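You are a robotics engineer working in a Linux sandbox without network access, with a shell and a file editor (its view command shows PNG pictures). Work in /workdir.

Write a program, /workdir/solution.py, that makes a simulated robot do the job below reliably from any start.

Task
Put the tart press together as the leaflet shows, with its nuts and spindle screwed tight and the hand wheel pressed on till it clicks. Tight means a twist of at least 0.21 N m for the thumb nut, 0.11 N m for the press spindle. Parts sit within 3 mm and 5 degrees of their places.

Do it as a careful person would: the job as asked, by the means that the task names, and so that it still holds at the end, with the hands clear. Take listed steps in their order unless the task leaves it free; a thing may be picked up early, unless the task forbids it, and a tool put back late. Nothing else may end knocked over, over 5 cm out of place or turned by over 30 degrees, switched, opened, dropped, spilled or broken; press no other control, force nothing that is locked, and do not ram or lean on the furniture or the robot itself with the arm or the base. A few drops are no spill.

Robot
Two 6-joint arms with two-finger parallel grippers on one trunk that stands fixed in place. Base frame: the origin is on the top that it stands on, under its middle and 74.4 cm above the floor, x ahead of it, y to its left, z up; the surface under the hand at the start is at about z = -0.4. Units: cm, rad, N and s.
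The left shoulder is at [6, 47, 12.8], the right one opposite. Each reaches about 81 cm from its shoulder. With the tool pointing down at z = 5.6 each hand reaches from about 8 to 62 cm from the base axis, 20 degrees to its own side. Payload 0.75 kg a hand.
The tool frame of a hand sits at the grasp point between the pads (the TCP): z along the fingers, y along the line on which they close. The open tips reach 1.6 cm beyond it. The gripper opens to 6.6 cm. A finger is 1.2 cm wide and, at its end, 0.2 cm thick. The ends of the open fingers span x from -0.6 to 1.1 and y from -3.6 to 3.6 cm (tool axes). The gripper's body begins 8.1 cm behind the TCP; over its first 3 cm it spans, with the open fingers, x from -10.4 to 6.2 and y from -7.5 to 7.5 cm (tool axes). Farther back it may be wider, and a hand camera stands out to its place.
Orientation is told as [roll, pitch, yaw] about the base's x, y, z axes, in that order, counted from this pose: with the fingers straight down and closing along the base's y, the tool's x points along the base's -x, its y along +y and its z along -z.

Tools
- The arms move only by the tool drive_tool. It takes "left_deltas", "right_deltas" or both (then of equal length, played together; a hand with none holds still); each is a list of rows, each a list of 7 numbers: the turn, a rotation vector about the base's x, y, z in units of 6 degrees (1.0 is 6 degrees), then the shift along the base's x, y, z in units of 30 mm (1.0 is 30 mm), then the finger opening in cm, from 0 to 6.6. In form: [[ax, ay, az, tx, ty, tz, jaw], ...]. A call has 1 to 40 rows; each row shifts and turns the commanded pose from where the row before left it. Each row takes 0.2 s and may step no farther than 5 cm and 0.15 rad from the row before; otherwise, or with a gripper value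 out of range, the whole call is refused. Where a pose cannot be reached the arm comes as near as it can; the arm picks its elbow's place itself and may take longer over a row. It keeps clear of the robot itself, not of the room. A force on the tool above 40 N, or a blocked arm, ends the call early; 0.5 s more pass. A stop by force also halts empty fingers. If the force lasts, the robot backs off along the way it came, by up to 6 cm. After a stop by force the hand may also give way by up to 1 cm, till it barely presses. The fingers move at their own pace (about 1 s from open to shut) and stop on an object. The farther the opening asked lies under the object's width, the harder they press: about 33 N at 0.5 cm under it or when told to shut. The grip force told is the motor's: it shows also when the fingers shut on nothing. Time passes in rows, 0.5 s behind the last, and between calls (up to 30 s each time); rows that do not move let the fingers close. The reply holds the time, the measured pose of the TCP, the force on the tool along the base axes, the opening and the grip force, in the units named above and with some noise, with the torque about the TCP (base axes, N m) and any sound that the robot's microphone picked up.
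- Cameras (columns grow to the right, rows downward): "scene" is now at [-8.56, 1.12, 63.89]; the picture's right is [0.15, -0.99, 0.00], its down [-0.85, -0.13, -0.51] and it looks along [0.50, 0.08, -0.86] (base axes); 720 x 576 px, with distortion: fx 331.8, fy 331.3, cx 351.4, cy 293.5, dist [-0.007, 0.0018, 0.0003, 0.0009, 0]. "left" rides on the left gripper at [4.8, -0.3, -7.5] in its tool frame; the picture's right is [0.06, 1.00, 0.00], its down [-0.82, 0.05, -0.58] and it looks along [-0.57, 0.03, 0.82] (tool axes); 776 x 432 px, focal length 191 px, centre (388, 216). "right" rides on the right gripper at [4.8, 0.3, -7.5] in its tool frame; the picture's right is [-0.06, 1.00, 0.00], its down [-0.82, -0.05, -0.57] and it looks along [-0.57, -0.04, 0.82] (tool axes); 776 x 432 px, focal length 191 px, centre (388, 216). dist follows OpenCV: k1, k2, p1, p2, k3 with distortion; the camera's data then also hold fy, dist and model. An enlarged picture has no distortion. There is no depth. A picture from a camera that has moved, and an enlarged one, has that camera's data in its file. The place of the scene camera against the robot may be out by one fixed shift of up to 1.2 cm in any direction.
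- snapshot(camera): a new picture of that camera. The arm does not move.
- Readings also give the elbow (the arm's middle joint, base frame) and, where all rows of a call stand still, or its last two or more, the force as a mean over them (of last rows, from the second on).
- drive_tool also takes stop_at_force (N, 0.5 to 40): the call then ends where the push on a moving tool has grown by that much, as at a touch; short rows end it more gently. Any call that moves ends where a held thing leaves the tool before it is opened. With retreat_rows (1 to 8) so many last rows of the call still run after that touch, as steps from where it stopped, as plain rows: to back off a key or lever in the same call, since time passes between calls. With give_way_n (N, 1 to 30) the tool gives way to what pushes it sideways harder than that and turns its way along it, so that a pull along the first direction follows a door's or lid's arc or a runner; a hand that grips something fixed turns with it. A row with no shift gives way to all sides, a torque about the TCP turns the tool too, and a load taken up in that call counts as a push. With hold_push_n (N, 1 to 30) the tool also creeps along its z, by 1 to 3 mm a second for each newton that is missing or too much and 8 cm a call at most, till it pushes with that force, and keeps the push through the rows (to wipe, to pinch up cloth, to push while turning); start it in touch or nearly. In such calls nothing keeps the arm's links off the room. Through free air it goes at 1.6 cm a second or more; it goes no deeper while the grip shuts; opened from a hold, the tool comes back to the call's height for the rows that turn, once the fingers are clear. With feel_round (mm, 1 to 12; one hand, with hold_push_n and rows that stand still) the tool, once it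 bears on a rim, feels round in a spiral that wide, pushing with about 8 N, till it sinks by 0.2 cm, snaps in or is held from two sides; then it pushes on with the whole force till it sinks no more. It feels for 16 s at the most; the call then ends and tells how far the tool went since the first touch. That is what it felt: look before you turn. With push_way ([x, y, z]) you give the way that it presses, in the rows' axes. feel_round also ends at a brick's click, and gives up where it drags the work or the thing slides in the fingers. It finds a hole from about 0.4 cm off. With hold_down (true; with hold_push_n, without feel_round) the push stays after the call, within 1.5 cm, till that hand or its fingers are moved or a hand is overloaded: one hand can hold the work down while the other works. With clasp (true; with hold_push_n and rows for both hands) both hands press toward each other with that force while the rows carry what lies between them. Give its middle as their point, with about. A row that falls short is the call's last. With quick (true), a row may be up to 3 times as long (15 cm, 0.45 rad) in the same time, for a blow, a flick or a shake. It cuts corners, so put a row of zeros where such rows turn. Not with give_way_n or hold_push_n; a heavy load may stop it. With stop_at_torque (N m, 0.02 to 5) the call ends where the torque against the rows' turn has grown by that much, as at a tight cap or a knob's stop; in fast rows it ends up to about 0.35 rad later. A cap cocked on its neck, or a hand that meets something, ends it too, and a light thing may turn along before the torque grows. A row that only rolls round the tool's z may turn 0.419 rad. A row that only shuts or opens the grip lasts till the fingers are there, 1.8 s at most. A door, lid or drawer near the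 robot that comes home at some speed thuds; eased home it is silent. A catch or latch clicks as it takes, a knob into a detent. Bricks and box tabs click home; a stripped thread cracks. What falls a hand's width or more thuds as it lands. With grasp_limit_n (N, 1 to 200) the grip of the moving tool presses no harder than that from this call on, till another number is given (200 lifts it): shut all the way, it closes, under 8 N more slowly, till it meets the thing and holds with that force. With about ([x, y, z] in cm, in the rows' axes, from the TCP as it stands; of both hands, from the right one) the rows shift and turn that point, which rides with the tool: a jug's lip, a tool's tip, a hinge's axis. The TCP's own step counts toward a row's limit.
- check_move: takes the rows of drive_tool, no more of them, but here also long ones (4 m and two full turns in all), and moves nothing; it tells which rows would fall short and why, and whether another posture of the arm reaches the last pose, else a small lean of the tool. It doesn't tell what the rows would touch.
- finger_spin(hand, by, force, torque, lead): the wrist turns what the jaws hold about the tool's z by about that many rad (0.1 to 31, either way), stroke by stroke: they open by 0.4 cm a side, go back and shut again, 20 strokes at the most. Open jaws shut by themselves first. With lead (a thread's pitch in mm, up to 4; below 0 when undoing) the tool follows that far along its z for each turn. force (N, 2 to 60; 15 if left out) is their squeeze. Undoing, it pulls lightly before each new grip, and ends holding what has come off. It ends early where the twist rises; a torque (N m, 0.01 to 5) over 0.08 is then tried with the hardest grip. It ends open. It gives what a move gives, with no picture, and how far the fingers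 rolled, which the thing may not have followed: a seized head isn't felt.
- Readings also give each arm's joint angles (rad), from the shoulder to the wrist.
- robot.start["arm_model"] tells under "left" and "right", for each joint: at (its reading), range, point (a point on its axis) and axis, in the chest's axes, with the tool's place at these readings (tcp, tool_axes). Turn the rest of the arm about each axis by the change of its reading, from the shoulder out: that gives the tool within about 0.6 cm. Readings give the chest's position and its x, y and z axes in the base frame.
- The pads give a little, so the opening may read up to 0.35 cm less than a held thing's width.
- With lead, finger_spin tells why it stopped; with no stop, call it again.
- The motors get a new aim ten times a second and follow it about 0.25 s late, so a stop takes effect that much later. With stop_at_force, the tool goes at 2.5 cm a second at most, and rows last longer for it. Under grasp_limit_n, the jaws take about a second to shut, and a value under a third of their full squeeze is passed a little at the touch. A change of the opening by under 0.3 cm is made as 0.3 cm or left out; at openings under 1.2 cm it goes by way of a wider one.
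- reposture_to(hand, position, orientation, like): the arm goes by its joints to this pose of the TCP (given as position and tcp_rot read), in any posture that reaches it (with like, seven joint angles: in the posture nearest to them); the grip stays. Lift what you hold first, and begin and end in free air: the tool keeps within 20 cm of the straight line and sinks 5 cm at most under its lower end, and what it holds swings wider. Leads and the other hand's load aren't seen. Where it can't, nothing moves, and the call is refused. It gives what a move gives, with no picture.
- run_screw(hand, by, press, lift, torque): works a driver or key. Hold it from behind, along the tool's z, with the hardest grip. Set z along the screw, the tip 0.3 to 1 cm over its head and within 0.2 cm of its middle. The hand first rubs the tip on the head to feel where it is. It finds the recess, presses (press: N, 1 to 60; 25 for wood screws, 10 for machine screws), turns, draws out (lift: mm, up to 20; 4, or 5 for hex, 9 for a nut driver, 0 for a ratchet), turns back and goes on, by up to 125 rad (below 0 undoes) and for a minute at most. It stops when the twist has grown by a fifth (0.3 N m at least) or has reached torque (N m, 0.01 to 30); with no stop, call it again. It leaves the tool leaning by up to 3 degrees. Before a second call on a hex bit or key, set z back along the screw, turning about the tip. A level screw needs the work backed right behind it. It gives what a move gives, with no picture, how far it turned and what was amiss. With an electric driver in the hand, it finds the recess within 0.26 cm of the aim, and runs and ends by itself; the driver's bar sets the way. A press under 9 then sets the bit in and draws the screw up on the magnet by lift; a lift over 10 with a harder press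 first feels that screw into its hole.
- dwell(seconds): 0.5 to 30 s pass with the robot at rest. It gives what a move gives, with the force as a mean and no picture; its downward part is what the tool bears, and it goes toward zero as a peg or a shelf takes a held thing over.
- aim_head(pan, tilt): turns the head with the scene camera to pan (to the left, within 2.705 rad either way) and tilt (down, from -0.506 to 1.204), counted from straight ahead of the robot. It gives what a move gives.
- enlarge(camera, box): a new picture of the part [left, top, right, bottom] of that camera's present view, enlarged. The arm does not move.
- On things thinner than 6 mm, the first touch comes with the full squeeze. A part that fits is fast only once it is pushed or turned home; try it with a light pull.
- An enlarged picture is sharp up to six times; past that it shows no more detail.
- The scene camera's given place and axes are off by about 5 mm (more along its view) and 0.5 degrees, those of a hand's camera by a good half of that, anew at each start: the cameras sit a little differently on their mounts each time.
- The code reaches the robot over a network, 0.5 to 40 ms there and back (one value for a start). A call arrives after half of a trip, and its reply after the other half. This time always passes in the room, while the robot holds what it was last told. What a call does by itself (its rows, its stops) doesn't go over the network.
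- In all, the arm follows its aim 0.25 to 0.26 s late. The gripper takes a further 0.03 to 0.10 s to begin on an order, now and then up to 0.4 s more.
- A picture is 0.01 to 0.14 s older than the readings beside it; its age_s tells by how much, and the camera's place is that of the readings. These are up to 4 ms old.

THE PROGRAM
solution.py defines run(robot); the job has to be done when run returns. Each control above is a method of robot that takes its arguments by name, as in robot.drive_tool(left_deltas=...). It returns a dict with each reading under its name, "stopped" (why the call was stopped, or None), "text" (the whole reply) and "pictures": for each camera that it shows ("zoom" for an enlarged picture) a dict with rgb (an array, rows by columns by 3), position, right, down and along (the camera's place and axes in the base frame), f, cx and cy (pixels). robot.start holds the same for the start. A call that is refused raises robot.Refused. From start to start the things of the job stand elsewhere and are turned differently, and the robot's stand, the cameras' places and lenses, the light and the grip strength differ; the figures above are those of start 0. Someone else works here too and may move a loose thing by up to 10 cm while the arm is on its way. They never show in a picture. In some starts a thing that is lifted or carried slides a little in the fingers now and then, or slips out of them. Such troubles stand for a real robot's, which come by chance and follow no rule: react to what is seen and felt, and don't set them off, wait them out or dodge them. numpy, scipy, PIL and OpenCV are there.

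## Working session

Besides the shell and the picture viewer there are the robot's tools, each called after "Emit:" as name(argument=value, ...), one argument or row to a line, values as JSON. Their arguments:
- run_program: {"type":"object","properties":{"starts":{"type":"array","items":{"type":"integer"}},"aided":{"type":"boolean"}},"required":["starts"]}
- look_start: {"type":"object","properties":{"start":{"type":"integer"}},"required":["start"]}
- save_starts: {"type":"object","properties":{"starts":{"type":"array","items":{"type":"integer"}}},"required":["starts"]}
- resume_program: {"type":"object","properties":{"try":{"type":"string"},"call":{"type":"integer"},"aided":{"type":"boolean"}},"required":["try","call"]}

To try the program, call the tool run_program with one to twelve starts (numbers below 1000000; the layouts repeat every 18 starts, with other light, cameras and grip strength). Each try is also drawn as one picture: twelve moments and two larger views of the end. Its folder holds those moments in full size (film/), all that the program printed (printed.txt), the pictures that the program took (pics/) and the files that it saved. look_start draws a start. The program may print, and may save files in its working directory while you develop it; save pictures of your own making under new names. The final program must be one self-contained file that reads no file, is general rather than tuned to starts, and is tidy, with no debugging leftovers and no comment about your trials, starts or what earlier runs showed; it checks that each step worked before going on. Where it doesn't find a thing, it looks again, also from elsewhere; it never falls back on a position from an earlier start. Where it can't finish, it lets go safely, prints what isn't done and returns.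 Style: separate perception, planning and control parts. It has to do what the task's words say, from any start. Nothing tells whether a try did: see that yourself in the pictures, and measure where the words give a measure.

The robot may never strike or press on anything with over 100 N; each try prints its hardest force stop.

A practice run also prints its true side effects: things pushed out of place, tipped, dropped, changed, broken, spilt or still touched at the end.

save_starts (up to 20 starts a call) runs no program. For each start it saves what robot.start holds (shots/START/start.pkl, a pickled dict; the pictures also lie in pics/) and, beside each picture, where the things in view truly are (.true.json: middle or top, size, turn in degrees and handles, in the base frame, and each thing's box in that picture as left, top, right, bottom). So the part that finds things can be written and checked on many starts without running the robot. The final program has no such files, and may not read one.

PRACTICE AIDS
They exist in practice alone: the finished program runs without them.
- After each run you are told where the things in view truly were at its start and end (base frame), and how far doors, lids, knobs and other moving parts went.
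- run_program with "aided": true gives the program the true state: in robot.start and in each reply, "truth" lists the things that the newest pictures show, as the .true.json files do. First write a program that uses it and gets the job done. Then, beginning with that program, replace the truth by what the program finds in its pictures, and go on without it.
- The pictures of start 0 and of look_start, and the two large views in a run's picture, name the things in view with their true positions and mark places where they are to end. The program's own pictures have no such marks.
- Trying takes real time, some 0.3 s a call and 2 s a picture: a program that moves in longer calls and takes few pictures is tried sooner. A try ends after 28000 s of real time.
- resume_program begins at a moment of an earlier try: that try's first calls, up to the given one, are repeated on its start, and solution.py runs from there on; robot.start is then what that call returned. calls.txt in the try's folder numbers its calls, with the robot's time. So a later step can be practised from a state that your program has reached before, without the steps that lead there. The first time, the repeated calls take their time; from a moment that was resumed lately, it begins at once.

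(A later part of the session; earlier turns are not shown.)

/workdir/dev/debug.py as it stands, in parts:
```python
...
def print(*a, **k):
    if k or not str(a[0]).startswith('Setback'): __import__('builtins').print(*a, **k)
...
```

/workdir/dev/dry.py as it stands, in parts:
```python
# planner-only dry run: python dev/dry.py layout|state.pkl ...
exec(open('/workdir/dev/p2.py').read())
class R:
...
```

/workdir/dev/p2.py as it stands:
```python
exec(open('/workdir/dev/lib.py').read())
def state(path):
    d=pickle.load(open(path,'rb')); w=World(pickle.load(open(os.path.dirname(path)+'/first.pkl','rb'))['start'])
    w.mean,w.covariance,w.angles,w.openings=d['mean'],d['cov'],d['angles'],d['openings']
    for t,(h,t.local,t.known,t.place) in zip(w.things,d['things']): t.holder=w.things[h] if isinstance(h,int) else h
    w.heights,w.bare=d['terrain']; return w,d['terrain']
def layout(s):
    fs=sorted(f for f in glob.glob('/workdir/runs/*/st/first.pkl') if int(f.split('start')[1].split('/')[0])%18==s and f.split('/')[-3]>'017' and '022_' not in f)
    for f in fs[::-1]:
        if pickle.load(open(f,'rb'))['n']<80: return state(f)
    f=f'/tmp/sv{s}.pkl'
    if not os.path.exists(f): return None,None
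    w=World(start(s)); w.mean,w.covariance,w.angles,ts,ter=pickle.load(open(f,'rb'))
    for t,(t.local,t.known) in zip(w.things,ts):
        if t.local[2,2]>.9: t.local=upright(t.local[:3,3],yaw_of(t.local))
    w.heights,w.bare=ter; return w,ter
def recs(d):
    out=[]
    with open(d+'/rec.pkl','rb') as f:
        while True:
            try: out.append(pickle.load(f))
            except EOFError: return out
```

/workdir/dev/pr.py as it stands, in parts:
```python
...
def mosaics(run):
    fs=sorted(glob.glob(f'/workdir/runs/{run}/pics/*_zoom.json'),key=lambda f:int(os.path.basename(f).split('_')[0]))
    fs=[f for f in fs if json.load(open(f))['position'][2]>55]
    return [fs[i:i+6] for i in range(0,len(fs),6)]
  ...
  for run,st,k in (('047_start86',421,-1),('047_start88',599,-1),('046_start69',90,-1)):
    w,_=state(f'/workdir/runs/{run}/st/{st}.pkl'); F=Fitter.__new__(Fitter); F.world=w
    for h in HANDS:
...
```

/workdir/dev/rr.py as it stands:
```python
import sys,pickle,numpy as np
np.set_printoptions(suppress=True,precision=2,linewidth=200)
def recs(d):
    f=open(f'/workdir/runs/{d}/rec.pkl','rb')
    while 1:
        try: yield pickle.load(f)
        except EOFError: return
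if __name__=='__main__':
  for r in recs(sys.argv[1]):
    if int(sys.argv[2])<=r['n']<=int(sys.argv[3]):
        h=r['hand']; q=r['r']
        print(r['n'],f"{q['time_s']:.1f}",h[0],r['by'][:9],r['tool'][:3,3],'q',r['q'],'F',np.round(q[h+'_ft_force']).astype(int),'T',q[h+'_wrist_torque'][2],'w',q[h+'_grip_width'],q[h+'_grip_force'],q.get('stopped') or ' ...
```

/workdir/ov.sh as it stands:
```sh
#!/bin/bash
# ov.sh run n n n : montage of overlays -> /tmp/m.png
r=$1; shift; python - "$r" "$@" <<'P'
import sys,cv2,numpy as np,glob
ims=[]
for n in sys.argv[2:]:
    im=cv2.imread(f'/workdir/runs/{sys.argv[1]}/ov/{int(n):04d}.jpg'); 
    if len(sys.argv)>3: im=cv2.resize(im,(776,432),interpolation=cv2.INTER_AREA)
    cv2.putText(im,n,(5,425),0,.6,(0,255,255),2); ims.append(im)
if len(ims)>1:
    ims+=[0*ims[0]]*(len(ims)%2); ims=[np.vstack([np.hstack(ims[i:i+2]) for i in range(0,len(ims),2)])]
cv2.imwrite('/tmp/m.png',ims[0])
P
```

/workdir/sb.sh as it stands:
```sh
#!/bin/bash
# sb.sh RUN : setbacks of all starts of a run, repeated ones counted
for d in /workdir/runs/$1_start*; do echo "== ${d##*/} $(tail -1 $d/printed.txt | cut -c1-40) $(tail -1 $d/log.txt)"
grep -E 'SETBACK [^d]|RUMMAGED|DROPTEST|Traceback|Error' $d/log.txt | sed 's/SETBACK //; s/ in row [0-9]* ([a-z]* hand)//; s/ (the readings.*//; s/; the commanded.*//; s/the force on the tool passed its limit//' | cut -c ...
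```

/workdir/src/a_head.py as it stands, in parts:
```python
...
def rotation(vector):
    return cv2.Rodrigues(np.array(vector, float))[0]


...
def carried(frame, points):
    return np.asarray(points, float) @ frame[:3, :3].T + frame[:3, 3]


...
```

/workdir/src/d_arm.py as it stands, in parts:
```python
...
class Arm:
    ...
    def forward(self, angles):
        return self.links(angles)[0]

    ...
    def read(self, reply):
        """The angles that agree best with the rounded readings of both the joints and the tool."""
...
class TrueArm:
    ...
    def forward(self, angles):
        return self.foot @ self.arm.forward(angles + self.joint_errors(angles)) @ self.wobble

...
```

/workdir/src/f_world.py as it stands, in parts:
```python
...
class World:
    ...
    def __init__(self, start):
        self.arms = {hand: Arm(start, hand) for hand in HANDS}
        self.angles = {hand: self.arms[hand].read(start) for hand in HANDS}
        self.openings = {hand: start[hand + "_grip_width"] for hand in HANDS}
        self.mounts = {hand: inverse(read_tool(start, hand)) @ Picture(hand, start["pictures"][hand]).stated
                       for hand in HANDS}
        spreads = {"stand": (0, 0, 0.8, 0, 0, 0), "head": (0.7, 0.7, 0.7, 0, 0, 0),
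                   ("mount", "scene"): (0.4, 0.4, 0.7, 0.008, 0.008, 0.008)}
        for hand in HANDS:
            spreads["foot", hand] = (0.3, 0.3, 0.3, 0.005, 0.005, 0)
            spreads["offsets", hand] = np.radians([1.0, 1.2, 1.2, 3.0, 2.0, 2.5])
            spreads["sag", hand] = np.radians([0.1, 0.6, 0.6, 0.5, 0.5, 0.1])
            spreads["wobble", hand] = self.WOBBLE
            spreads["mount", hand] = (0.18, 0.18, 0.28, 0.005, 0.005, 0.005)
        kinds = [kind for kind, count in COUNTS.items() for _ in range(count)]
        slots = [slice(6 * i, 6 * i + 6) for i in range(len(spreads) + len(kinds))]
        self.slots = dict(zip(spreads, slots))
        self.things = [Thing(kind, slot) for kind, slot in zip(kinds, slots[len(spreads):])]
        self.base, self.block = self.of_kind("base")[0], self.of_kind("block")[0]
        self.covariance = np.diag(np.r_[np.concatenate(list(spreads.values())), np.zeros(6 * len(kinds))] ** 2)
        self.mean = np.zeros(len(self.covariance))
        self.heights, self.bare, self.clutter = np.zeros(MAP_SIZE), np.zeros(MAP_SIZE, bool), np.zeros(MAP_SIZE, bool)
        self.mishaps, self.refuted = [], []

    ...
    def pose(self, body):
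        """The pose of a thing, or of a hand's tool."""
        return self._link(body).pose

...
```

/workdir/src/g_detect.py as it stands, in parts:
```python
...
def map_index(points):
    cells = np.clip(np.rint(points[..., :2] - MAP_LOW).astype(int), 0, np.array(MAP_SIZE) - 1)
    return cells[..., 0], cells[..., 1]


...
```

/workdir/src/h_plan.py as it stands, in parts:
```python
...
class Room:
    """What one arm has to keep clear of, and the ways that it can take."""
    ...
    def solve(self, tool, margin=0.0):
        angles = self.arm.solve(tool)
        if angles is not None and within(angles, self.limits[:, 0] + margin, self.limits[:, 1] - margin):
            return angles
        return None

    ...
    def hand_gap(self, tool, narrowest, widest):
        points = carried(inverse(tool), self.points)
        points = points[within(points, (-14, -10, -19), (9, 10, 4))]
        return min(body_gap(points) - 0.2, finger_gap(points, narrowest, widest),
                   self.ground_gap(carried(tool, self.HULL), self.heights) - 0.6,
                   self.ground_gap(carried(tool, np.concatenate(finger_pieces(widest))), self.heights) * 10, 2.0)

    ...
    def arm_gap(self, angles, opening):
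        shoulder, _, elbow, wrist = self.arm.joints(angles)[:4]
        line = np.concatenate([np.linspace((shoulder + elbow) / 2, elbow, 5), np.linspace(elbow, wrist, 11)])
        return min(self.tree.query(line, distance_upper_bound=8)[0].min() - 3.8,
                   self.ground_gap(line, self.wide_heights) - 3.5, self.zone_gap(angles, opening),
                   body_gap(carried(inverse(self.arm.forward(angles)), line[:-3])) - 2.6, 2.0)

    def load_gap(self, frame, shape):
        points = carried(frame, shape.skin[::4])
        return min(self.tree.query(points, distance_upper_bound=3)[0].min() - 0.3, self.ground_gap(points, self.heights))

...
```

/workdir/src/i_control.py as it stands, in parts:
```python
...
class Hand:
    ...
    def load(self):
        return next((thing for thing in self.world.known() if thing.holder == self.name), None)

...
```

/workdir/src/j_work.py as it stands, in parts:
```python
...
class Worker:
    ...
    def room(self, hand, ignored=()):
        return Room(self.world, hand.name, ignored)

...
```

Emit:
run_program(
  starts=[104,105,122,123,96,97,99,100,94,107],
)

```text
start 104: the program ran to its end; ended at 1597 s after 1224 calls; force stops 0; side effects: none; picture: runs/050_start104/film.png
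truly, at the start (base frame, cm): tart press base middle [33.1, 13.0, 8.0], turned -92.0 degrees; centring peg middle [16.3, 27.9, 0.6], turned 170.0 degrees; cup die middle [23.9, -13.8, 1.0], turned -146.0 degrees; fluted tart tin middle [60.3, -17.0, 0.7], turned -55.0 degrees; pillar spring middle [26.1, -6.1, 3.2], turned 71.0 degrees; guide bush middle [19.4, 13.3, 0.8], turned 103.0 degrees; shell punch middle [11.2, -2.1, 2.4], turned -80.0 degrees; centring peg middle [23.1, 17.7, 0.6], turned -83.0 degrees; cup die middle [23.1, -30.4, 1.0], turned -76.0 degrees; fluted tart tin middle [40.4, -7.6, 0.7], turned -13.0 degrees; pillar spring middle [17.8, -3.8, 3.2], turned 152.0 degrees; guide bush middle [31.8, -14.6, 0.8], turned -121.0 degrees; shell punch middle [44.9, 3.5, 2.4], turned 175.0 degrees; punch plate middle [21.2, 51.3, 0.3], turned 94.0 degrees; pressure bar middle [38.9, 33.2, 0.3], turned 96.0 degrees; press bridge middle [31.7, 43.6, 0.9], turned -90.0 degrees
truly, at the end (base frame, cm): tart press base middle [33.1, 13.0, 8.0], turned -92.0 degrees; cup die middle [33.0, 9.2, 3.8], turned -124.0 degrees; fluted tart tin middle [33.3, 16.6, 4.7], turned 139.0 degrees; pillar spring middle [32.7, 3.2, 5.4], turned 97.0 degrees; guide bush middle [32.7, 3.3, 10.0], turned 10.0 degrees; shell punch middle [33.3, 16.7, 9.3], turned -85.0 degrees; cup die middle [33.3, 16.6, 3.8], turned -31.0 degrees; fluted tart tin middle [33.1, 9.2, 4.7], turned -7.0 degrees; pillar spring middle [33.5, 22.8, 5.4], turned -179.0 degrees; guide bush middle [33.5, 22.7, 10.0], turned -55.0 degrees; shell punch middle [33.0, 9.3, 9.3], turned 166.0 degrees; punch plate middle [33.1, 13.0, 9.5], turned -93.0 degrees; pressure bar middle [33.1, 12.9, 11.7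], turned 87.0 degrees; press bridge middle [33.2, 13.0, 14.9], turned -92.0 degrees; thumb nut middle [32.7, 3.3, 16.1], turned 81.0 degrees; thumb nut middle [33.5, 22.7, 16.1], turned 52.0 degrees
The press is put together.

start 105: the program ran to its end; ended at 1786 s after 1358 calls; force stops 1, the hardest at 40 N; side effects: none; picture: runs/050_start105/film.png
truly, at the start (base frame, cm): tart press base middle [32.2, 5.9, 8.3], turned -84.0 degrees; centring peg middle [41.1, 19.8, 0.8], turned -28.0 degrees; cup die middle [41.3, -22.4, 1.3], turned 70.0 degrees; fluted tart tin middle [36.1, -12.8, 1.0], turned 90.0 degrees; pillar spring middle [11.0, -4.0, 3.4], turned 159.0 degrees; guide bush middle [20.8, 16.7, 1.1], turned 94.0 degrees; shell punch middle [53.0, -35.5, 2.7], turned 9.0 degrees; centring peg middle [29.0, -11.2, 0.8], turned -71.0 degrees; cup die middle [22.6, -18.6, 1.3], turned -19.0 degrees; fluted tart tin middle [18.5, 2.6, 1.0], turned 87.0 degrees; pillar spring middle [22.4, -30.2, 3.4], turned 71.0 degrees; guide bush middle [13.1, -24.6, 1.1], turned -130.0 degrees; shell punch middle [27.2, -37.0, 2.7], turned -111.0 degrees; punch plate middle [7.7, 32.5, 0.6], turned -169.0 degrees; pressure bar middle [39.8, 27.4, 0.6], turned -162.0 degrees; press bridge middle [26.2, 38.4, 1.2], turned -82.0 degrees
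truly, at the end (base frame, cm): tart press base middle [32.4, 6.0, 8.3], turned -83.0 degrees; cup die middle [31.9, 9.8, 4.1], turned 175.0 degrees; fluted tart tin middle [31.9, 9.7, 5.0], turned 53.0 degrees; pillar spring middle [33.5, -3.6, 5.6], turned 131.0 degrees; guide bush middle [33.6, -3.6, 10.3], turned 8.0 degrees; shell punch middle [31.9, 9.7, 9.6], turned -38.0 degrees; cup die middle [32.9, 2.4, 4.1], turned 58.0 degrees; fluted tart tin middle [32.8, 2.4, 5.0], turned 107.0 degrees; pillar spring middle [31.2, 15.6, 5.6], turned 132.0 degrees; guide bush middle [31.2, 15.6, 10.3], turned -104.0 degrees; shell punch middle [32.8, 2.4, 9.6], turned 165.0 degrees; punch plate middle [32.4, 6.0, 9.7], turned -83.0 degrees; pressure bar middle [32.4, 6.0, 11.9], turned 97.0 degrees; press bridge middle [32.5, 6.0, 15.2], turned -83.0 degrees; thumb nut middle [31.2, 15.6, 16.4], turned -28.0 degrees; thumb nut middle [33.6, -3.6, 16.4], turned 9.0 degrees
The press is put together.

start 122: the program ran to its end; ended at 1703 s after 1316 calls; force stops 0; side effects: none; picture: runs/050_start122/film.png
truly, at the start (base frame, cm): tart press base middle [33.1, 13.0, 7.9], turned -92.0 degrees; centring peg middle [16.3, 27.9, 0.4], turned 170.0 degrees; cup die middle [23.9, -13.8, 0.9], turned -146.0 degrees; fluted tart tin middle [60.3, -17.0, 0.6], turned -55.0 degrees; pillar spring middle [26.1, -6.1, 3.1], turned 71.0 degrees; guide bush middle [19.4, 13.3, 0.7], turned 103.0 degrees; shell punch middle [11.2, -2.1, 2.3], turned -80.0 degrees; centring peg middle [23.1, 17.7, 0.4], turned -83.0 degrees; cup die middle [23.1, -30.4, 0.9], turned -76.0 degrees; fluted tart tin middle [40.4, -7.6, 0.6], turned -13.0 degrees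; pillar spring middle [17.8, -3.8, 3.1], turned 152.0 degrees; guide bush middle [31.8, -14.6, 0.7], turned -121.0 degrees; shell punch middle [44.9, 3.5, 2.3], turned 175.0 degrees; punch plate middle [21.2, 51.3, 0.2], turned 94.0 degrees; pressure bar middle [38.9, 33.2, 0.2], turned 96.0 degrees; press bridge middle [31.7, 43.6, 0.8], turned -90.0 degrees
truly, at the end (base frame, cm): tart press base middle [33.1, 13.0, 7.9], turned -92.0 degrees; cup die middle [33.0, 9.2, 3.7], turned -122.0 degrees; fluted tart tin middle [33.2, 16.6, 4.6], turned 123.0 degrees; pillar spring middle [32.6, 3.4, 5.3], turned -176.0 degrees; guide bush middle [32.7, 3.3, 9.9], turned 4.0 degrees; shell punch middle [33.3, 16.6, 9.2], turned -80.0 degrees; cup die middle [33.3, 16.6, 3.7], turned -22.0 degrees; fluted tart tin middle [33.0, 9.2, 4.6], turned -8.0 degrees; pillar spring middle [33.4, 22.7, 5.3], turned 180.0 degrees; guide bush middle [33.5, 22.6, 9.9], turned -54.0 degrees; shell punch middle [33.0, 9.2, 9.2], turned 165.0 degrees; punch plate middle [33.1, 12.9, 9.4], turned 88.0 degrees; pressure bar middle [33.2, 12.9, 11.6], turned -92.0 degrees; press bridge middle [33.2, 13.0, 14.8], turned -92.0 degrees; thumb nut middle [32.7, 3.3, 16.0], turned 71.0 degrees; thumb nut middle [33.5, 22.7, 16.0], turned 60.0 degrees
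The press is put together.

start 123: the program ran to its end; ended at 1675 s after 1290 calls; force stops 0; side effects: none; picture: runs/050_start123/film.png
truly, at the start (base frame, cm): tart press base middle [32.2, 5.8, 7.8], turned -84.0 degrees; centring peg middle [41.1, 19.8, 0.3], turned -28.0 degrees; cup die middle [41.3, -22.4, 0.8], turned 70.0 degrees; fluted tart tin middle [36.1, -12.9, 0.5], turned 90.0 degrees; pillar spring middle [11.0, -4.0, 2.9], turned 159.0 degrees; guide bush middle [20.8, 16.7, 0.6], turned 94.0 degrees; shell punch middle [53.0, -35.5, 2.2], turned 9.0 degrees; centring peg middle [29.0, -11.2, 0.3], turned -71.0 degrees; cup die middle [22.6, -18.6, 0.8], turned -19.0 degrees; fluted tart tin middle [18.5, 2.6, 0.5], turned 87.0 degrees; pillar spring middle [22.3, -30.2, 2.9], turned 71.0 degrees; guide bush middle [13.1, -24.6, 0.6], turned -130.0 degrees; shell punch middle [27.2, -37.0, 2.2], turned -111.0 degrees; punch plate middle [7.8, 32.4, 0.1], turned -169.0 degrees; pressure bar middle [39.8, 27.4, 0.1], turned -162.0 degrees; press bridge middle [26.2, 38.4, 0.7], turned -82.0 degrees
truly, at the end (base frame, cm): tart press base middle [32.2, 5.8, 7.8], turned -84.0 degrees; cup die middle [31.9, 9.6, 3.6], turned 169.0 degrees; fluted tart tin middle [31.9, 9.7, 4.5], turned 47.0 degrees; pillar spring middle [33.2, -3.9, 5.1], turned 129.0 degrees; guide bush middle [33.3, -3.8, 9.8], turned -5.0 degrees; shell punch middle [31.9, 9.6, 9.1], turned 102.0 degrees; cup die middle [32.7, 2.1, 3.6], turned 58.0 degrees; fluted tart tin middle [32.7, 2.1, 4.5], turned 102.0 degrees; pillar spring middle [31.2, 15.5, 5.1], turned 131.0 degrees; guide bush middle [31.2, 15.5, 9.8], turned -97.0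 degrees; shell punch middle [32.7, 2.3, 9.1], turned -78.0 degrees; punch plate middle [32.2, 5.9, 9.2], turned -84.0 degrees; pressure bar middle [32.3, 5.9, 11.4], turned 96.0 degrees; press bridge middle [32.2, 5.9, 14.7], turned -84.0 degrees; thumb nut middle [31.2, 15.5, 15.9], turned -29.0 degrees; thumb nut middle [33.3, -3.8, 15.9], turned 9.0 degrees
The press is put together.

start 96: the program ran to its end; ended at 1521 s after 1215 calls; force stops 0; side effects: none; picture: runs/050_start96/film.png
truly, at the start (base frame, cm): tart press base middle [39.6, 28.2, 8.2], turned -85.0 degrees; centring peg middle [12.6, 57.1, 0.7], turned -79.0 degrees; cup die middle [26.8, 30.7, 1.2], turned 93.0 degrees; fluted tart tin middle [12.0, 5.8, 0.9], turned 25.0 degrees; pillar spring middle [27.8, 17.7, 3.4], turned 173.0 degrees; guide bush middle [7.4, 24.4, 1.0], turned -98.0 degrees; shell punch middle [33.1, 4.6, 2.6], turned -84.0 degrees; centring peg middle [32.8, 46.1, 0.7], turned 6.0 degrees; cup die middle [40.4, -4.7, 1.2], turned 64.0 degrees; fluted tart tin middle [56.5, -6.3, 0.9], turned 172.0 degrees; pillar spring middle [40.7, 7.9, 3.4], turned 16.0 degrees; guide bush middle [17.1, 21.2, 1.0], turned 132.0 degrees; shell punch middle [15.7, -11.6, 2.6], turned -108.0 degrees; punch plate middle [26.1, 56.6, 0.5], turned -92.0 degrees; pressure bar middle [51.9, 51.8, 0.5], turned 164.0 degrees; press bridge middle [47.9, 72.6, 1.1], turned -7.0 degrees
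truly, at the end (base frame, cm): tart press base middle [39.7, 28.2, 8.2], turned -85.0 degrees; cup die middle [40.1, 24.4, 4.0], turned -172.0 degrees; fluted tart tin middle [40.0, 24.5, 4.9], turned 84.0 degrees; pillar spring middle [38.8, 37.8, 5.6], turned -151.0 degrees; guide bush middle [38.8, 37.9, 10.2], turned -24.0 degrees; shell punch middle [39.9, 24.6, 9.5], turned -66.0 degrees; cup die middle [39.4, 31.9, 4.0], turned -172.0 degrees; fluted tart tin middle [39.3, 31.9, 4.9], turned 20.0 degrees; pillar spring middle [40.6, 18.6, 5.6], turned 29.0 degrees; guide bush middle [40.5, 18.5, 10.2], turned 163.0 degrees; shell punch middle [39.3, 31.9, 9.5], turned -80.0 degrees; punch plate middle [39.6, 28.2, 9.7], turned 95.0 degrees; pressure bar middle [39.6, 28.3, 11.9], turned 95.0 degrees; press bridge middle [39.7, 28.2, 15.1], turned -85.0 degrees; thumb nut middle [40.6, 18.5, 16.3], turned 114.0 degrees; thumb nut middle [38.8, 37.9, 16.3], turned -126.0 degrees
The press is put together.

start 97: the program ran to its end; ended at 1916 s after 1453 calls; force stops 0; side effects: none; picture: runs/050_start97/film.png
truly, at the start (base frame, cm): tart press base middle [39.8, 10.7, 7.9], turned 62.0 degrees; centring peg middle [0.5, 17.1, 0.4], turned -41.0 degrees; cup die middle [36.1, -24.0, 0.9], turned -165.0 degrees; fluted tart tin middle [36.7, -13.8, 0.6], turned -38.0 degrees; pillar spring middle [48.8, -15.3, 3.0], turned 4.0 degrees; guide bush middle [24.7, -21.2, 0.7], turned -136.0 degrees; shell punch middle [60.3, -17.5, 2.3], turned -118.0 degrees; centring peg middle [44.5, -10.8, 0.4], turned -119.0 degrees; cup die middle [16.7, -30.7, 0.9], turned -116.0 degrees; fluted tart tin middle [18.9, -7.6, 0.6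], turned 131.0 degrees; pillar spring middle [36.2, -33.8, 3.0], turned -57.0 degrees; guide bush middle [46.0, -23.2, 0.7], turned 13.0 degrees; shell punch middle [28.0, -29.8, 2.3], turned 105.0 degrees; punch plate middle [22.1, 36.5, 0.2], turned -83.0 degrees; pressure bar middle [18.6, 13.9, 0.2], turned 129.0 degrees; press bridge middle [30.0, 42.3, 0.8], turned -75.0 degrees
truly, at the end (base frame, cm): tart press base middle [39.8, 10.7, 7.9], turned 62.0 degrees; cup die middle [38.1, 7.5, 3.7], turned -26.0 degrees; fluted tart tin middle [38.2, 7.4, 4.6], turned 92.0 degrees; pillar spring middle [35.3, 2.2, 5.2], turned 26.0 degrees; guide bush middle [35.1, 2.2, 9.9], turned 138.0 degrees; shell punch middle [37.9, 7.5, 9.2], turned -144.0 degrees; cup die middle [41.6, 13.9, 3.7], turned -97.0 degrees; fluted tart tin middle [41.6, 13.9, 4.6], turned 14.0 degrees; pillar spring middle [44.4, 19.2, 5.2], turned -82.0 degrees; guide bush middle [44.4, 19.3, 9.9], turned 103.0 degrees; shell punch middle [41.5, 14.1, 9.2], turned 156.0 degrees; punch plate middle [39.8, 10.8, 9.3], turned 62.0 degrees; pressure bar middle [39.8, 10.8, 11.5], turned 62.0 degrees; press bridge middle [39.8, 10.7, 14.8], turned -118.0 degrees; thumb nut middle [44.4, 19.3, 16.0], turned -135.0 degrees; thumb nut middle [35.2, 2.2, 16.0], turned 42.0 degrees
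The press is put together.

start 99: the program ran to its end; ended at 1689 s after 1279 calls; force stops 0; side effects: none; picture: runs/050_start99/film.png
truly, at the start (base frame, cm): tart press base middle [38.0, 4.1, 7.4], turned -95.0 degrees; centring peg middle [35.0, -12.9, 0.0], turned 76.0 degrees; cup die middle [18.3, -12.4, 0.4], turned 118.0 degrees; fluted tart tin middle [49.1, -9.0, 0.1], turned -117.0 degrees; pillar spring middle [44.8, -22.9, 2.6], turned -39.0 degrees; guide bush middle [44.4, 21.5, 0.2], turned 40.0 degrees; shell punch middle [27.3, -23.9, 1.8], turned -19.0 degrees; centring peg middle [46.5, -2.5, 0.0], turned -10.0 degrees; cup die middle [18.3, -1.9, 0.4], turned 89.0 degrees; fluted tart tin middle [28.6, -14.4, 0.1], turned -87.0 degrees; pillar spring middle [39.3, -17.9, 2.6], turned -72.0 degrees; guide bush middle [51.0, 2.9, 0.2], turned -8.0 degrees; shell punch middle [24.9, -37.3, 1.8], turned 142.0 degrees; punch plate middle [19.5, 32.5, -0.3], turned -166.0 degrees; pressure bar middle [66.1, 35.7, -0.3], turned -50.0 degrees; press bridge middle [38.5, 36.2, 0.3], turned -102.0 degrees
truly, at the end (base frame, cm): tart press base middle [38.0, 4.1, 7.4], turned -95.0 degrees; cup die middle [38.5, 7.7, 3.2], turned -128.0 degrees; fluted tart tin middle [37.8, 0.3, 4.1], turned -100.0 degrees; pillar spring middle [38.9, 13.7, 4.8], turned -60.0 degrees; guide bush middle [39.0, 13.7, 9.4], turned -22.0 degrees; shell punch middle [37.7, 0.4, 8.7], turned -16.0 degrees; cup die middle [37.8, 0.3, 3.2], turned 122.0 degrees; fluted tart tin middle [38.4, 7.6, 4.1], turned 15.0 degrees; pillar spring middle [37.1, -5.5, 4.8], turned -58.0 degrees; guide bush middle [37.2, -5.6, 9.5], turned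 -74.0 degrees; shell punch middle [38.4, 7.8, 8.7], turned 134.0 degrees; punch plate middle [38.1, 4.1, 8.9], turned -95.0 degrees; pressure bar middle [38.1, 4.0, 11.1], turned -95.0 degrees; press bridge middle [38.1, 4.0, 14.3], turned 85.0 degrees; thumb nut middle [38.9, 13.7, 15.5], turned -158.0 degrees; thumb nut middle [37.1, -5.6, 15.5], turned -112.0 degrees
The press is put together.

start 100: the program ran to its end; ended at 1798 s after 1332 calls; force stops 0; side effects: none; picture: runs/050_start100/film.png
truly, at the start (base frame, cm): tart press base middle [38.5, 5.2, 8.0], turned -95.0 degrees; centring peg middle [23.2, -8.9, 0.5], turned 168.0 degrees; cup die middle [27.0, -17.0, 0.9], turned 121.0 degrees; fluted tart tin middle [8.2, -10.1, 0.7], turned 178.0 degrees; pillar spring middle [49.0, -33.1, 3.1], turned 104.0 degrees; guide bush middle [50.0, 22.1, 0.7], turned -63.0 degrees; shell punch middle [43.3, -15.2, 2.4], turned -83.0 degrees; centring peg middle [32.1, 35.3, 0.5], turned 52.0 degrees; cup die middle [49.6, 1.4, 0.9], turned -6.0 degrees; fluted tart tin middle [35.9, -39.1, 0.7], turned -13.0 degrees; pillar spring middle [50.1, -26.7, 3.1], turned 150.0 degrees; guide bush middle [48.9, -5.4, 0.7], turned -139.0 degrees; shell punch middle [38.5, -27.1, 2.4], turned -178.0 degrees; punch plate middle [17.4, 9.4, 0.2], turned -89.0 degrees; pressure bar middle [10.5, 27.7, 0.2], turned -160.0 degrees; press bridge middle [38.7, 34.8, 0.8], turned -97.0 degrees
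truly, at the end (base frame, cm): tart press base middle [38.5, 5.2, 8.0], turned -95.0 degrees; cup die middle [38.9, 8.8, 3.7], turned -106.0 degrees; fluted tart tin middle [38.2, 1.5, 4.7], turned -158.0 degrees; pillar spring middle [37.5, -4.5, 5.3], turned 86.0 degrees; guide bush middle [39.4, 14.8, 10.0], turned -85.0 degrees; shell punch middle [38.3, 1.4, 9.3], turned -57.0 degrees; cup die middle [38.2, 1.4, 3.7], turned -14.0 degrees; fluted tart tin middle [38.9, 8.9, 4.7], turned 45.0 degrees; pillar spring middle [39.3, 14.9, 5.3], turned 52.0 degrees; guide bush middle [37.6, -4.5, 10.0], turned -107.0 degrees; shell punch middle [39.0, 8.8, 9.3], turned -157.0 degrees; punch plate middle [38.6, 5.2, 9.4], turned 85.0 degrees; pressure bar middle [38.7, 5.1, 11.6], turned 85.0 degrees; press bridge middle [38.5, 5.1, 14.8], turned 84.0 degrees; thumb nut middle [39.4, 14.8, 16.0], turned 62.0 degrees; thumb nut middle [37.6, -4.5, 16.0], turned 47.0 degrees
The press is put together.

start 94: the program ran to its end; ended at 1461 s after 1176 calls; force stops 0; side effects: none; picture: runs/050_start94/film.png
truly, at the start (base frame, cm): tart press base middle [38.3, 36.7, 7.8], turned -88.0 degrees; centring peg middle [19.9, 37.3, 0.4], turned 23.0 degrees; cup die middle [49.0, 13.7, 0.8], turned -90.0 degrees; fluted tart tin middle [21.1, 10.7, 0.5], turned -9.0 degrees; pillar spring middle [34.4, 19.8, 3.0], turned 44.0 degrees; guide bush middle [34.9, 6.9, 0.6], turned -171.0 degrees; shell punch middle [61.2, 1.4, 2.2], turned -24.0 degrees; centring peg middle [48.4, 30.7, 0.4], turned -4.0 degrees; cup die middle [36.3, -7.3, 0.8], turned 159.0 degrees; fluted tart tin middle [47.8, -7.2, 0.5], turned -168.0 degrees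; pillar spring middle [10.8, 19.0, 3.0], turned -27.0 degrees; guide bush middle [19.9, 29.7, 0.6], turned -7.0 degrees; shell punch middle [49.7, 4.5, 2.2], turned 147.0 degrees; punch plate middle [20.9, 73.9, 0.1], turned 54.0 degrees; pressure bar middle [44.5, 57.8, 0.1], turned -69.0 degrees; press bridge middle [35.5, 65.2, 0.7], turned -90.0 degrees
truly, at the end (base frame, cm): tart press base middle [38.3, 36.7, 7.8], turned -88.0 degrees; cup die middle [38.5, 33.1, 3.6], turned 102.0 degrees; fluted tart tin middle [38.5, 33.1, 4.5], turned -4.0 degrees; pillar spring middle [38.6, 27.0, 5.2], turned 69.0 degrees; guide bush middle [37.9, 46.4, 9.8], turned -123.0 degrees; shell punch middle [38.1, 40.4, 9.1], turned -112.0 degrees; cup die middle [38.1, 40.5, 3.6], turned -70.0 degrees; fluted tart tin middle [38.0, 40.5, 4.5], turned 115.0 degrees; pillar spring middle [37.9, 46.3, 5.2], turned 38.0 degrees; guide bush middle [38.7, 27.0, 9.8], turned 2.0 degrees; shell punch middle [38.4, 33.0, 9.1], turned 170.0 degrees; punch plate middle [38.2, 36.7, 9.3], turned -88.0 degrees; pressure bar middle [38.3, 36.7, 11.5], turned -88.0 degrees; press bridge middle [38.3, 36.8, 14.7], turned 92.0 degrees; thumb nut middle [38.7, 27.0, 15.9], turned -69.0 degrees; thumb nut middle [37.9, 46.4, 15.9], turned 60.0 degrees
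The press is put together.

start 107: the program ran to its end; ended at 1781 s after 1374 calls; force stops 0; side effects: none; picture: runs/050_start107/film.png
truly, at the start (base frame, cm): tart press base middle [34.7, 11.2, 8.1], turned -98.0 degrees; centring peg middle [18.5, 12.5, 0.6], turned -25.0 degrees; cup die middle [47.6, 9.9, 1.1], turned 68.0 degrees; fluted tart tin middle [12.9, -16.3, 0.8], turned -86.0 degrees; pillar spring middle [19.8, -11.1, 3.2], turned -55.0 degrees; guide bush middle [21.8, 6.5, 0.9], turned 131.0 degrees; shell punch middle [37.4, -11.4, 2.5], turned -136.0 degrees; centring peg middle [43.0, 27.9, 0.6], turned 69.0 degrees; cup die middle [15.1, -29.4, 1.1], turned 117.0 degrees; fluted tart tin middle [46.2, -24.0, 0.8], turned -47.0 degrees; pillar spring middle [53.0, -29.5, 3.2], turned -6.0 degrees; guide bush middle [8.9, 24.6, 0.9], turned -31.0 degrees; shell punch middle [54.9, -13.1, 2.5], turned 11.0 degrees; punch plate middle [19.9, 54.6, 0.4], turned -89.0 degrees; pressure bar middle [44.4, 37.4, 0.4], turned 50.0 degrees; press bridge middle [35.4, 40.4, 1.0], turned -94.0 degrees
truly, at the end (base frame, cm): tart press base middle [34.7, 11.2, 8.1], turned -98.0 degrees; cup die middle [34.2, 7.4, 3.9], turned 160.0 degrees; fluted tart tin middle [34.3, 7.4, 4.8], turned -73.0 degrees; pillar spring middle [33.4, 1.5, 5.4], turned -28.0 degrees; guide bush middle [33.4, 1.5, 10.1], turned 140.0 degrees; shell punch middle [34.2, 7.6, 9.4], turned -126.0 degrees; cup die middle [35.3, 14.8, 3.9], turned 159.0 degrees; fluted tart tin middle [35.2, 14.8, 4.8], turned 43.0 degrees; pillar spring middle [36.0, 20.8, 5.4], turned 91.0 degrees; guide bush middle [36.0, 20.8, 10.1], turned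 13.0 degrees; shell punch middle [35.2, 14.9, 9.4], turned 167.0 degrees; punch plate middle [34.7, 11.2, 9.5], turned 82.0 degrees; pressure bar middle [34.7, 11.2, 11.7], turned -98.0 degrees; press bridge middle [34.7, 11.2, 15.0], turned 82.0 degrees; thumb nut middle [36.0, 20.8, 16.2], turned -48.0 degrees; thumb nut middle [33.4, 1.6, 16.2], turned -105.0 degrees
The press is put together.
```

```bash
cd /workdir; ./sb.sh 050
```

```text
== 050_start100 The press is put together. 1332|1798 END real 2932 cpu 163 MB 348
  30|64 the left arm has no room x3
  320|428 the tin isn't where it was 
  367|502 the right arm was stopped: the held thing left the tool 
== 050_start104 The press is put together. 1224|1597 END real 2788 cpu 137 MB 349
== 050_start105 The press is put together. 1358|1786 END real 2774 cpu 150 MB 344
  30|64 the left arm has no room x2
  639|861 the right arm was stopped:  at 40 N 
== 050_start107 The press is put together. 1374|1781 END real 3190 cpu 164 MB 366
  214|282 the die isn't where it was 
  762|984 the left arm was stopped: the held thing left the tool x2
== 050_start122 The press is put together. 1316|1703 END real 2819 cpu 173 MB 368
  258|332 the tin offers no grasp 
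  266|340 the left arm has no room x2
  334|453 something near the spring has moved 
  735|959 the left arm was stopped: the held thing left the tool 
== 050_start123 The press is put together. 1290|1674 END real 2735 cpu 144 MB 347
== 050_start94 The press is put together. 1176|1461 END real 2365 cpu 113 MB 356
== 050_start96 The press is put together. 1215|1521 END real 2719 cpu 115 MB 358
  36|72 the peg isn't where it was 
== 050_start97 The press is put together. 1453|1916 END real 3202 cpu 181 MB 343
== 050_start99 The press is put together. 1279|1689 END real 2793 cpu 152 MB 347
```

```bash
cd /workdir; awk -F'|' '$1>=600 && $1<=665' runs/050_start105/log.txt | cut -c1-160; (cd dev; python rr.py 050_start105 628 641); echo; awk -F'|' '$1>=230 && $1<=300' runs/050_start122/log.txt | grep -v -E "look tool|desc" | cut -c1-160; for s in 104 105 122 123; do sed -n '/STEP plate/,/put plate/p' runs/050_start$s/log.txt | tail -4 | cut -c1-150; done
```

```text
601|810   desc 7 to -0.60 got 0.03 [-0.6 0.9 0.8 0.5 0.1] [-3.6 4.2 24.3]
605|814   look tool [-0.1 -0.0 -0.0 0.1 -0.0 -0.0] base 0.81 [0.2 0.1 0.0] bush 0.89 [0.3 -0.8 0.8 -0.1 -0.0 0.0]
605|814 put bush on base [96.3 -0.5 92.8 0.0 0.1 -72.7]
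608|818   look tool [-0.3 0.3 0.4 -0.1 0.1 0.0] base 0.88 [-0.2 -0.0 -0.0]
613|824   desc 5 to 0.34 got 0.28 [0.3 0.3 -0.1 0.0 -0.1] [2.1 -1.7 5.0]
622|832   desc 9 to -0.70 got -0.13 [0.6 -0.1 0.5 0.5 -0.4] [-1.2 1.6 34.6]
626|836   look tool [-0.1 -0.2 -0.3 0.1 0.0 0.0] base 0.85 [0.0 -0.0 -0.0] bush 0.92 [-0.7 -0.4 0.3 0.2 0.3 -0.0]
626|836 pressed [96.3 -0.4 92.3 0.3 -0.2 0.0]
626|836 STEP punch -3.7
626|836 take punch right cost 2.1 [275.6 -367.0 53.1 -11.3 -4.0 -160.5] [0.4 -0.0 2.3 0.0 1.1 0.1]
629|846   look tool [0.1 0.1 0.1 -0.0 0.0 -0.0] base 0.00 [-0.0 0.0 0.0] punch 0.90 [0.2 -0.4 0.0 0.0 0.0 0.0]
634|851   desc 5 to 0.00 got 0.03 [0.1 1.0 -0.1 0.2 0.2] [1.6 1.0 6.8]
636|854   took 5.08 22.3
638|855   look tool [-0.0 0.0 0.0 0.0 -0.0 0.0] base 0.00 [-0.0 -0.0 0.0] punch 0.89 [0.5 -0.1 -0.0 -0.2 -0.4 -0.0]
639|861 ! drive_tool {} stopped in row 22 (right hand): the force on the tool passed its limit at 40 N (the readings are from after the stop); the commanded pos
639|861 SETBACK the right arm was stopped in row 22 (right hand): the force on the tool passed its limit at 40 N (the readings are from after the stop); the com
641|864 STEP recovered
643|874   look tool [0.0 -1.5 0.0 -0.3 -0.1 0.1] base 0.83 [-0.3 -0.7 0.3] punch 0.88 [0.2 0.0 -0.2 0.0 0.0 -0.0]
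646|877   desc 3 to 2.92 got 2.70 [1.0 1.8 0.5 -0.6 0.1] [10.6 14.2 4.7]
647|877   look tool [-0.2 0.4 -0.1 -0.0 -0.0 0.0] base 0.82 [-0.1 -0.2 0.1] punch 0.87 [0.1 0.0 -0.2 -0.0 -0.0 0.0]
651|882   desc 4 to 2.02 got 1.84 [-0.4 0.4 0.2 -0.4 0.1] [7.7 12.8 6.1]
663|893   desc 12 to -0.60 got 0.01 [0.1 -2.9 -2.2 1.1 0.1] [9.8 14.7 12.9]
628 845.8 r send [ 27.64 -36.63   8.95] q [ 0.42 -0.12  2.21  0.02  1.27  0.06] F [3 2 6] T 0.06 w 6.52 0.1  
630 847.5 r send [ 27.69 -36.69   6.54] q [ 0.42 -0.07  2.25  0.02  1.18  0.06] F [2 2 7] T 0.05 w 6.52 0.0  
631 848.5 r nudge [ 27.68 -36.68   6.26] q [ 0.42 -0.07  2.26  0.02  1.17  0.06] F [2 1 6] T 0.04 w 6.52 0.0  
632 849.5 r nudge [ 27.56 -36.81   5.94] q [ 0.42 -0.07  2.27  0.02  1.16  0.06] F [2 1 6] T -0.01 w 6.52 0.0  
633 850.4 r nudge [ 27.56 -36.85   5.65] q [ 0.42 -0.06  2.27  0.02  1.15  0.06] F [2 2 6] T 0.02 w 6.52 0.0  
634 851.4 r nudge [ 27.57 -36.84   5.34] q [ 0.42 -0.05  2.28  0.02  1.13  0.06] F [2 1 7] T 0.03 w 6.52 0.1  
635 852.1 r send [ 27.58 -36.84   5.33] q [ 0.42 -0.05  2.28  0.02  1.13  0.06] F [5 3 1] T -0.03 w 6.52 0.1  
636 853.6 r send [ 27.6  -36.83   5.33] q [ 0.42 -0.05  2.28  0.02  1.13  0.06] F [5 3 2] T -0.02 w 5.08 22.3  
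637 855.4 r send [ 27.47 -36.92   8.7 ] q [ 0.42 -0.12  2.22  0.02  1.27  0.06] F [  0   0 -10] T -0.06 w 5.08 23.4  
639 860.8 r send [36.23 -4.71 16.51] q [0.92 0.52 1.03 0.05 1.5  2.3 ] F [11 14  5] T -0.01 w 5.08 23.1 stopped in row 22 (right hand): the force on the tool passed its limit at 40 N (the readings are from after the stop); the commanded pose is now the measured one 
640 862.8 r new [36.23 -4.72 16.5 ] q [0.92 0.52 1.03 0.05 1.5  2.3 ] F [11 14  5] T 0.0 w 5.08 21.7  
641 864.4 r send [36.14 -4.67 19.18] q [0.92 0.52 0.94 0.06 1.58 2.3 ] F [ -9 -14 -10] T -0.01 w 5.08 22.9  

232|298 put die on base [36.6 -0.9 28.2 -0.1 -0.3 -34.4]
232|298 STEP tin -3.7
232|298 take tin left cost 2.6 [399.7 -77.2 29.9 12.4 -20.2 121.9] [-1.0 0.9 0.9 -0.0 0.9 -0.0]
242|314   took 5.22 7.0
258|332 put tin on base [-37.9 -0.5 40.4 0.2 0.1 -82.8]
258|332 STEP tin 3.7
258|332 FORGET tin [598.8 -173.3 0.0 0.0 0.0 0.2]
258|332 SETBACK the tin offers no grasp
259|336 STEP recovered
266|340 FORGET spring [258.4 -62.8 0.0 0.0 0.0 -0.1]
266|340 detect scene missing ['spring'] new tin[59.9 -17.3]0.82
266|340 detect scene missing ['spring'] new
266|340 SETBACK the left arm has no room
269|350 detect left missing ['spring'] new
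269|350 SETBACK the left arm has no room
272|352 detect left missing ['spring'] new
275|356 detect left missing [] new spring[23.9 1.5]0.70
275|356 take tin right cost 2.5 [594.5 -171.8 28.6 42.0 -13.3 161.0] [0.7 0.8 1.2 -0.9 0.9 1.5]
285|378   took 5.37 7.8
408|550   desc 2 to 0.60 got 0.60 [-0.3 0.8 0.4 -0.2 0.2] [-3.8 -5.1 1.8]
411|553   desc 3 to -0.80 got 0.00 [-1.8 -1.6 0.2 0.1 0.7] [-1.5 -2.9 11.3]
415|557   look tool [0.0 -1.4 0.0 -0.0 -0.0 -0.1] base 0.81 [-0.2 0.5 0.1] plate 0.88 [1.4 -0.9 0.0 -0.0 -0.1 -0.5]
415|557 put plate None [226.9 538.5 0.0 -0.0 -0.1 76.2]
432|598   desc 2 to 0.60 got 0.64 [0.6 2.0 0.1 -0.2 -0.1] [1.0 3.2 3.0]
436|602   desc 4 to -0.80 got -0.03 [1.5 4.7 0.4 -0.3 -0.0] [-2.8 5.6 26.9]
440|605   look tool [1.1 -1.7 0.6 0.0 0.0 0.0] base 0.00 [1.1 -0.5 -0.1] plate 0.90 [-1.1 -2.4 0.0 -0.0 0.0 0.3]
440|605 put plate None [72.9 280.3 0.0 0.0 0.0 11.6]
465|640   desc 2 to 0.60 got 0.55 [-1.0 -1.8 0.2 -0.1 -0.1] [-2.2 -1.3 1.4]
468|642   desc 3 to -0.80 got -0.01 [-2.1 -3.1 -0.0 0.3 0.2] [0.6 1.7 16.1]
472|646   look tool [-0.1 -1.2 0.1 -0.0 -0.0 -0.1] base 0.83 [-0.5 0.2 0.1] plate 0.88 [2.5 -1.4 0.0 -0.0 -0.1 -0.0]
472|646 put plate None [233.2 553.1 0.0 -0.0 -0.1 93.1]
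410|555   desc 2 to 0.60 got 0.60 [-0.8 0.6 -0.6 0.1 -0.1] [4.2 9.7 2.0]
413|557   desc 3 to -0.80 got 0.02 [1.0 4.3 -0.1 -0.1 -0.1] [1.8 4.8 14.6]
417|561   look tool [0.7 -1.6 0.6 0.0 -0.0 0.0] base 0.00 [1.1 -0.3 -0.0] plate 0.88 [-0.9 -2.3 0.0 0.0 -0.0 0.3]
417|561 put plate None [73.4 281.1 0.0 0.0 -0.0 11.7]
```

```bash
cd /workdir && cat > dev/col.py <<'E'
exec(open('/workdir/dev/p2.py').read())
run,n,st=sys.argv[1],int(sys.argv[2]),sys.argv[3]
w,_=state(f'/workdir/runs/{run}/st/{st}.pkl'); R=recs(f'/workdir/runs/{run}'); i=[r['n'] for r in R].index(n); r,p=R[i],R[i-1]; h=r['hand']
print('pillars',carried(w.pose(w.base),[(-9.7,0,0),(9.7,0,0)])[:,:2].ravel())
arm=w.arms[h]; T=arm.forward(p['aim']); room=Room(w,h); load=next((t for t in w.things if t.holder==h),None); op=p['r'][h+'_grip_width']
def show(k,q):
    tool=room.arm.forward(q); print(k,tool[:3,3],q,'gaps %.2f %.2f %.2f'%(room.hand_gap(tool,op,op),room.arm_gap(q,op),min(room.load_gap(tool@load.local,load.shape),9) if load else 9))
for k,row in enumerate(r['k'][h+'_deltas']):
    T=pose(T[:3,3]+3*np.array(row[3:6]),rotation(np.radians(6)*np.array(row[:3]))@T[:3,:3]); show(k+1,arm.solve(T))
show('stop',r['q']); print(r['r']['text'][:500])
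E
python dev/col.py 050_start105 639 641; ./ov.sh 050_start105 638 643
```

```text
pillars [33.09 -3.69 30.92 15.59]
1 [ 28.42 -35.99   9.28] [ 0.43 -0.1   2.18  0.02  1.27  0.12] gaps 2.00 2.00 3.92
2 [ 29.63 -34.53   9.86] [ 0.46 -0.07  2.12  0.03  1.28  0.24] gaps 2.00 2.00 4.48
3 [ 30.76 -33.01  10.43] [ 0.49 -0.04  2.06  0.03  1.29  0.35] gaps 2.00 2.00 5.04
4 [ 31.8  -31.43  10.99] [ 0.52 -0.01  1.99  0.03  1.31  0.47] gaps 2.00 2.00 5.59
5 [ 32.75 -29.79  11.53] [0.54 0.02 1.93 0.04 1.32 0.58] gaps 2.00 2.00 6.13
6 [ 33.6  -28.11  12.06] [0.57 0.06 1.87 0.04 1.33 0.7 ] gaps 2.00 2.00 6.65
7 [ 34.35 -26.39  12.58] [0.6  0.09 1.81 0.04 1.34 0.82] gaps 2.00 2.00 7.15
8 [ 35.   -24.63  13.08] [0.63 0.12 1.75 0.05 1.35 0.93] gaps 2.00 2.00 7.64
9 [ 35.55 -22.84  13.56] [0.65 0.15 1.69 0.05 1.36 1.05] gaps 2.00 2.00 8.12
10 [ 36.   -21.02  14.03] [0.68 0.18 1.63 0.05 1.37 1.16] gaps 2.00 2.00 8.59
11 [ 36.34 -19.19  14.48] [0.71 0.22 1.57 0.06 1.38 1.28] gaps 2.00 2.00 9.00
12 [ 36.57 -17.34  14.92] [0.74 0.25 1.51 0.06 1.39 1.39] gaps 2.00 2.00 9.00
13 [ 36.7  -15.48  15.34] [0.76 0.28 1.45 0.06 1.4  1.51] gaps 2.00 2.00 9.00
14 [ 36.72 -13.63  15.74] [0.79 0.31 1.39 0.07 1.41 1.63] gaps 2.00 2.00 9.00
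15 [ 36.64 -11.77  16.12] [0.82 0.34 1.33 0.07 1.42 1.74] gaps 2.00 2.00 9.00
16 [36.45 -9.93 16.49] [0.85 0.38 1.26 0.07 1.43 1.86] gaps 2.00 2.00 9.00
17 [36.15 -8.11 16.84] [0.87 0.41 1.2  0.08 1.44 1.97] gaps 2.00 2.00 1.62
18 [35.75 -6.31 17.17] [0.9  0.44 1.14 0.08 1.45 2.09] gaps 2.00 2.00 0.17
19 [35.25 -4.53 17.48] [0.93 0.47 1.08 0.08 1.46 2.2 ] gaps 0.43 2.00 -0.09
20 [34.64 -2.8  17.77] [0.96 0.51 1.02 0.09 1.47 2.32] gaps 0.50 2.00 -0.09
21 [33.94 -1.1  18.05] [0.98 0.54 0.96 0.09 1.48 2.43] gaps 2.00 2.00 -0.06
22 [33.14  0.55 18.3 ] [1.01 0.57 0.9  0.1  1.49 2.55] gaps 2.00 2.00 1.66
23 [32.57  1.6  18.46] [1.03 0.59 0.86 0.1  1.5  2.63] gaps 2.00 2.00 2.52
24 [32.34  2.   18.51] [1.04 0.6  0.84 0.1  1.5  2.65] gaps 2.00 2.00 2.63
25 [32.34  2.   18.51] [1.04 0.6  0.84 0.1  1.5  2.65] gaps 2.00 2.00 2.63
stop [36.23 -4.71 16.51] [0.92 0.52 1.03 0.05 1.5  2.3 ] gaps 0.05 2.00 0.17
time_s: 860.8
left_position: [-17.76, 27.14, 22.82]
left_tcp_rot: [0.04, -0.04, -2.475]
left_ft_force: [-3.7, -3.5, 3.1]
left_wrist_torque: [0.26, -0.13, -0.03]
left_grip_width: 4.14
left_grip_force: 0.0
left_joint angles: [2.471, -0.19, 0.0, 1.782, -0.04, 1.51, -0.002]
left_elbow: [5.89, 46.9, 43.41]
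right_position: [36.48, -4.95, 16.58]
right_tcp_rot: [0.033, 0.101, -1.38]
right_ft_force: [11.2, 13.5, 5.2]
right_wrist_torque: [-0.21, 0.15, -0.01]
right_grip_width: 5.08
right_grip_force: 23.1
r
```

```bash
cd /workdir && cat >> dev/col.py <<'E'
show('start',p['q']); c=map_index(p['tool'][:3,3]); print(w.heights[c[0]-6:c[0]+7,c[1]-8:c[1]+5].astype(int))
E
python dev/col.py 050_start105 639 641 | tail -14
```

```text
start [ 27.47 -36.92   8.7 ] [ 0.42 -0.12  2.22  0.02  1.27  0.06] gaps -11.81 2.00 3.36
[[ 0  0  0  0  0  0  0  0  0  0  0  0  0]
 [ 0  0  0  0  0  0  0  0  0  0  0  0  0]
 [27  0  0  0  0  0  0  0  0  0  0  0  0]
 [27 27  0  0  0  0  0  0  0  0  0  0  0]
 [27 27  0  0  0  0  0  0  0  0  0  0  0]
 [27  0  0  0  0  0  0  0  0  0  0  0  0]
 [ 0  0  0  0  0  0  0  0  0  0  0  0  0]
 [ 0  0  0  0  0  0  0  0  0  0  0  0  0]
 [ 0  0  0  0  0  0  0  0  0  0  0  0  0]
 [27  0  0  0  0  0  0  0  0  0  0  0  0]
 [27 27  0  0  0  0  0  0  0  0  0  0  0]
 [27 27  0  0  0  0  0  0  0  0  0  0  0]
 [27 27  0  0  0  0  0  0  0  0  0  0  0]]
```

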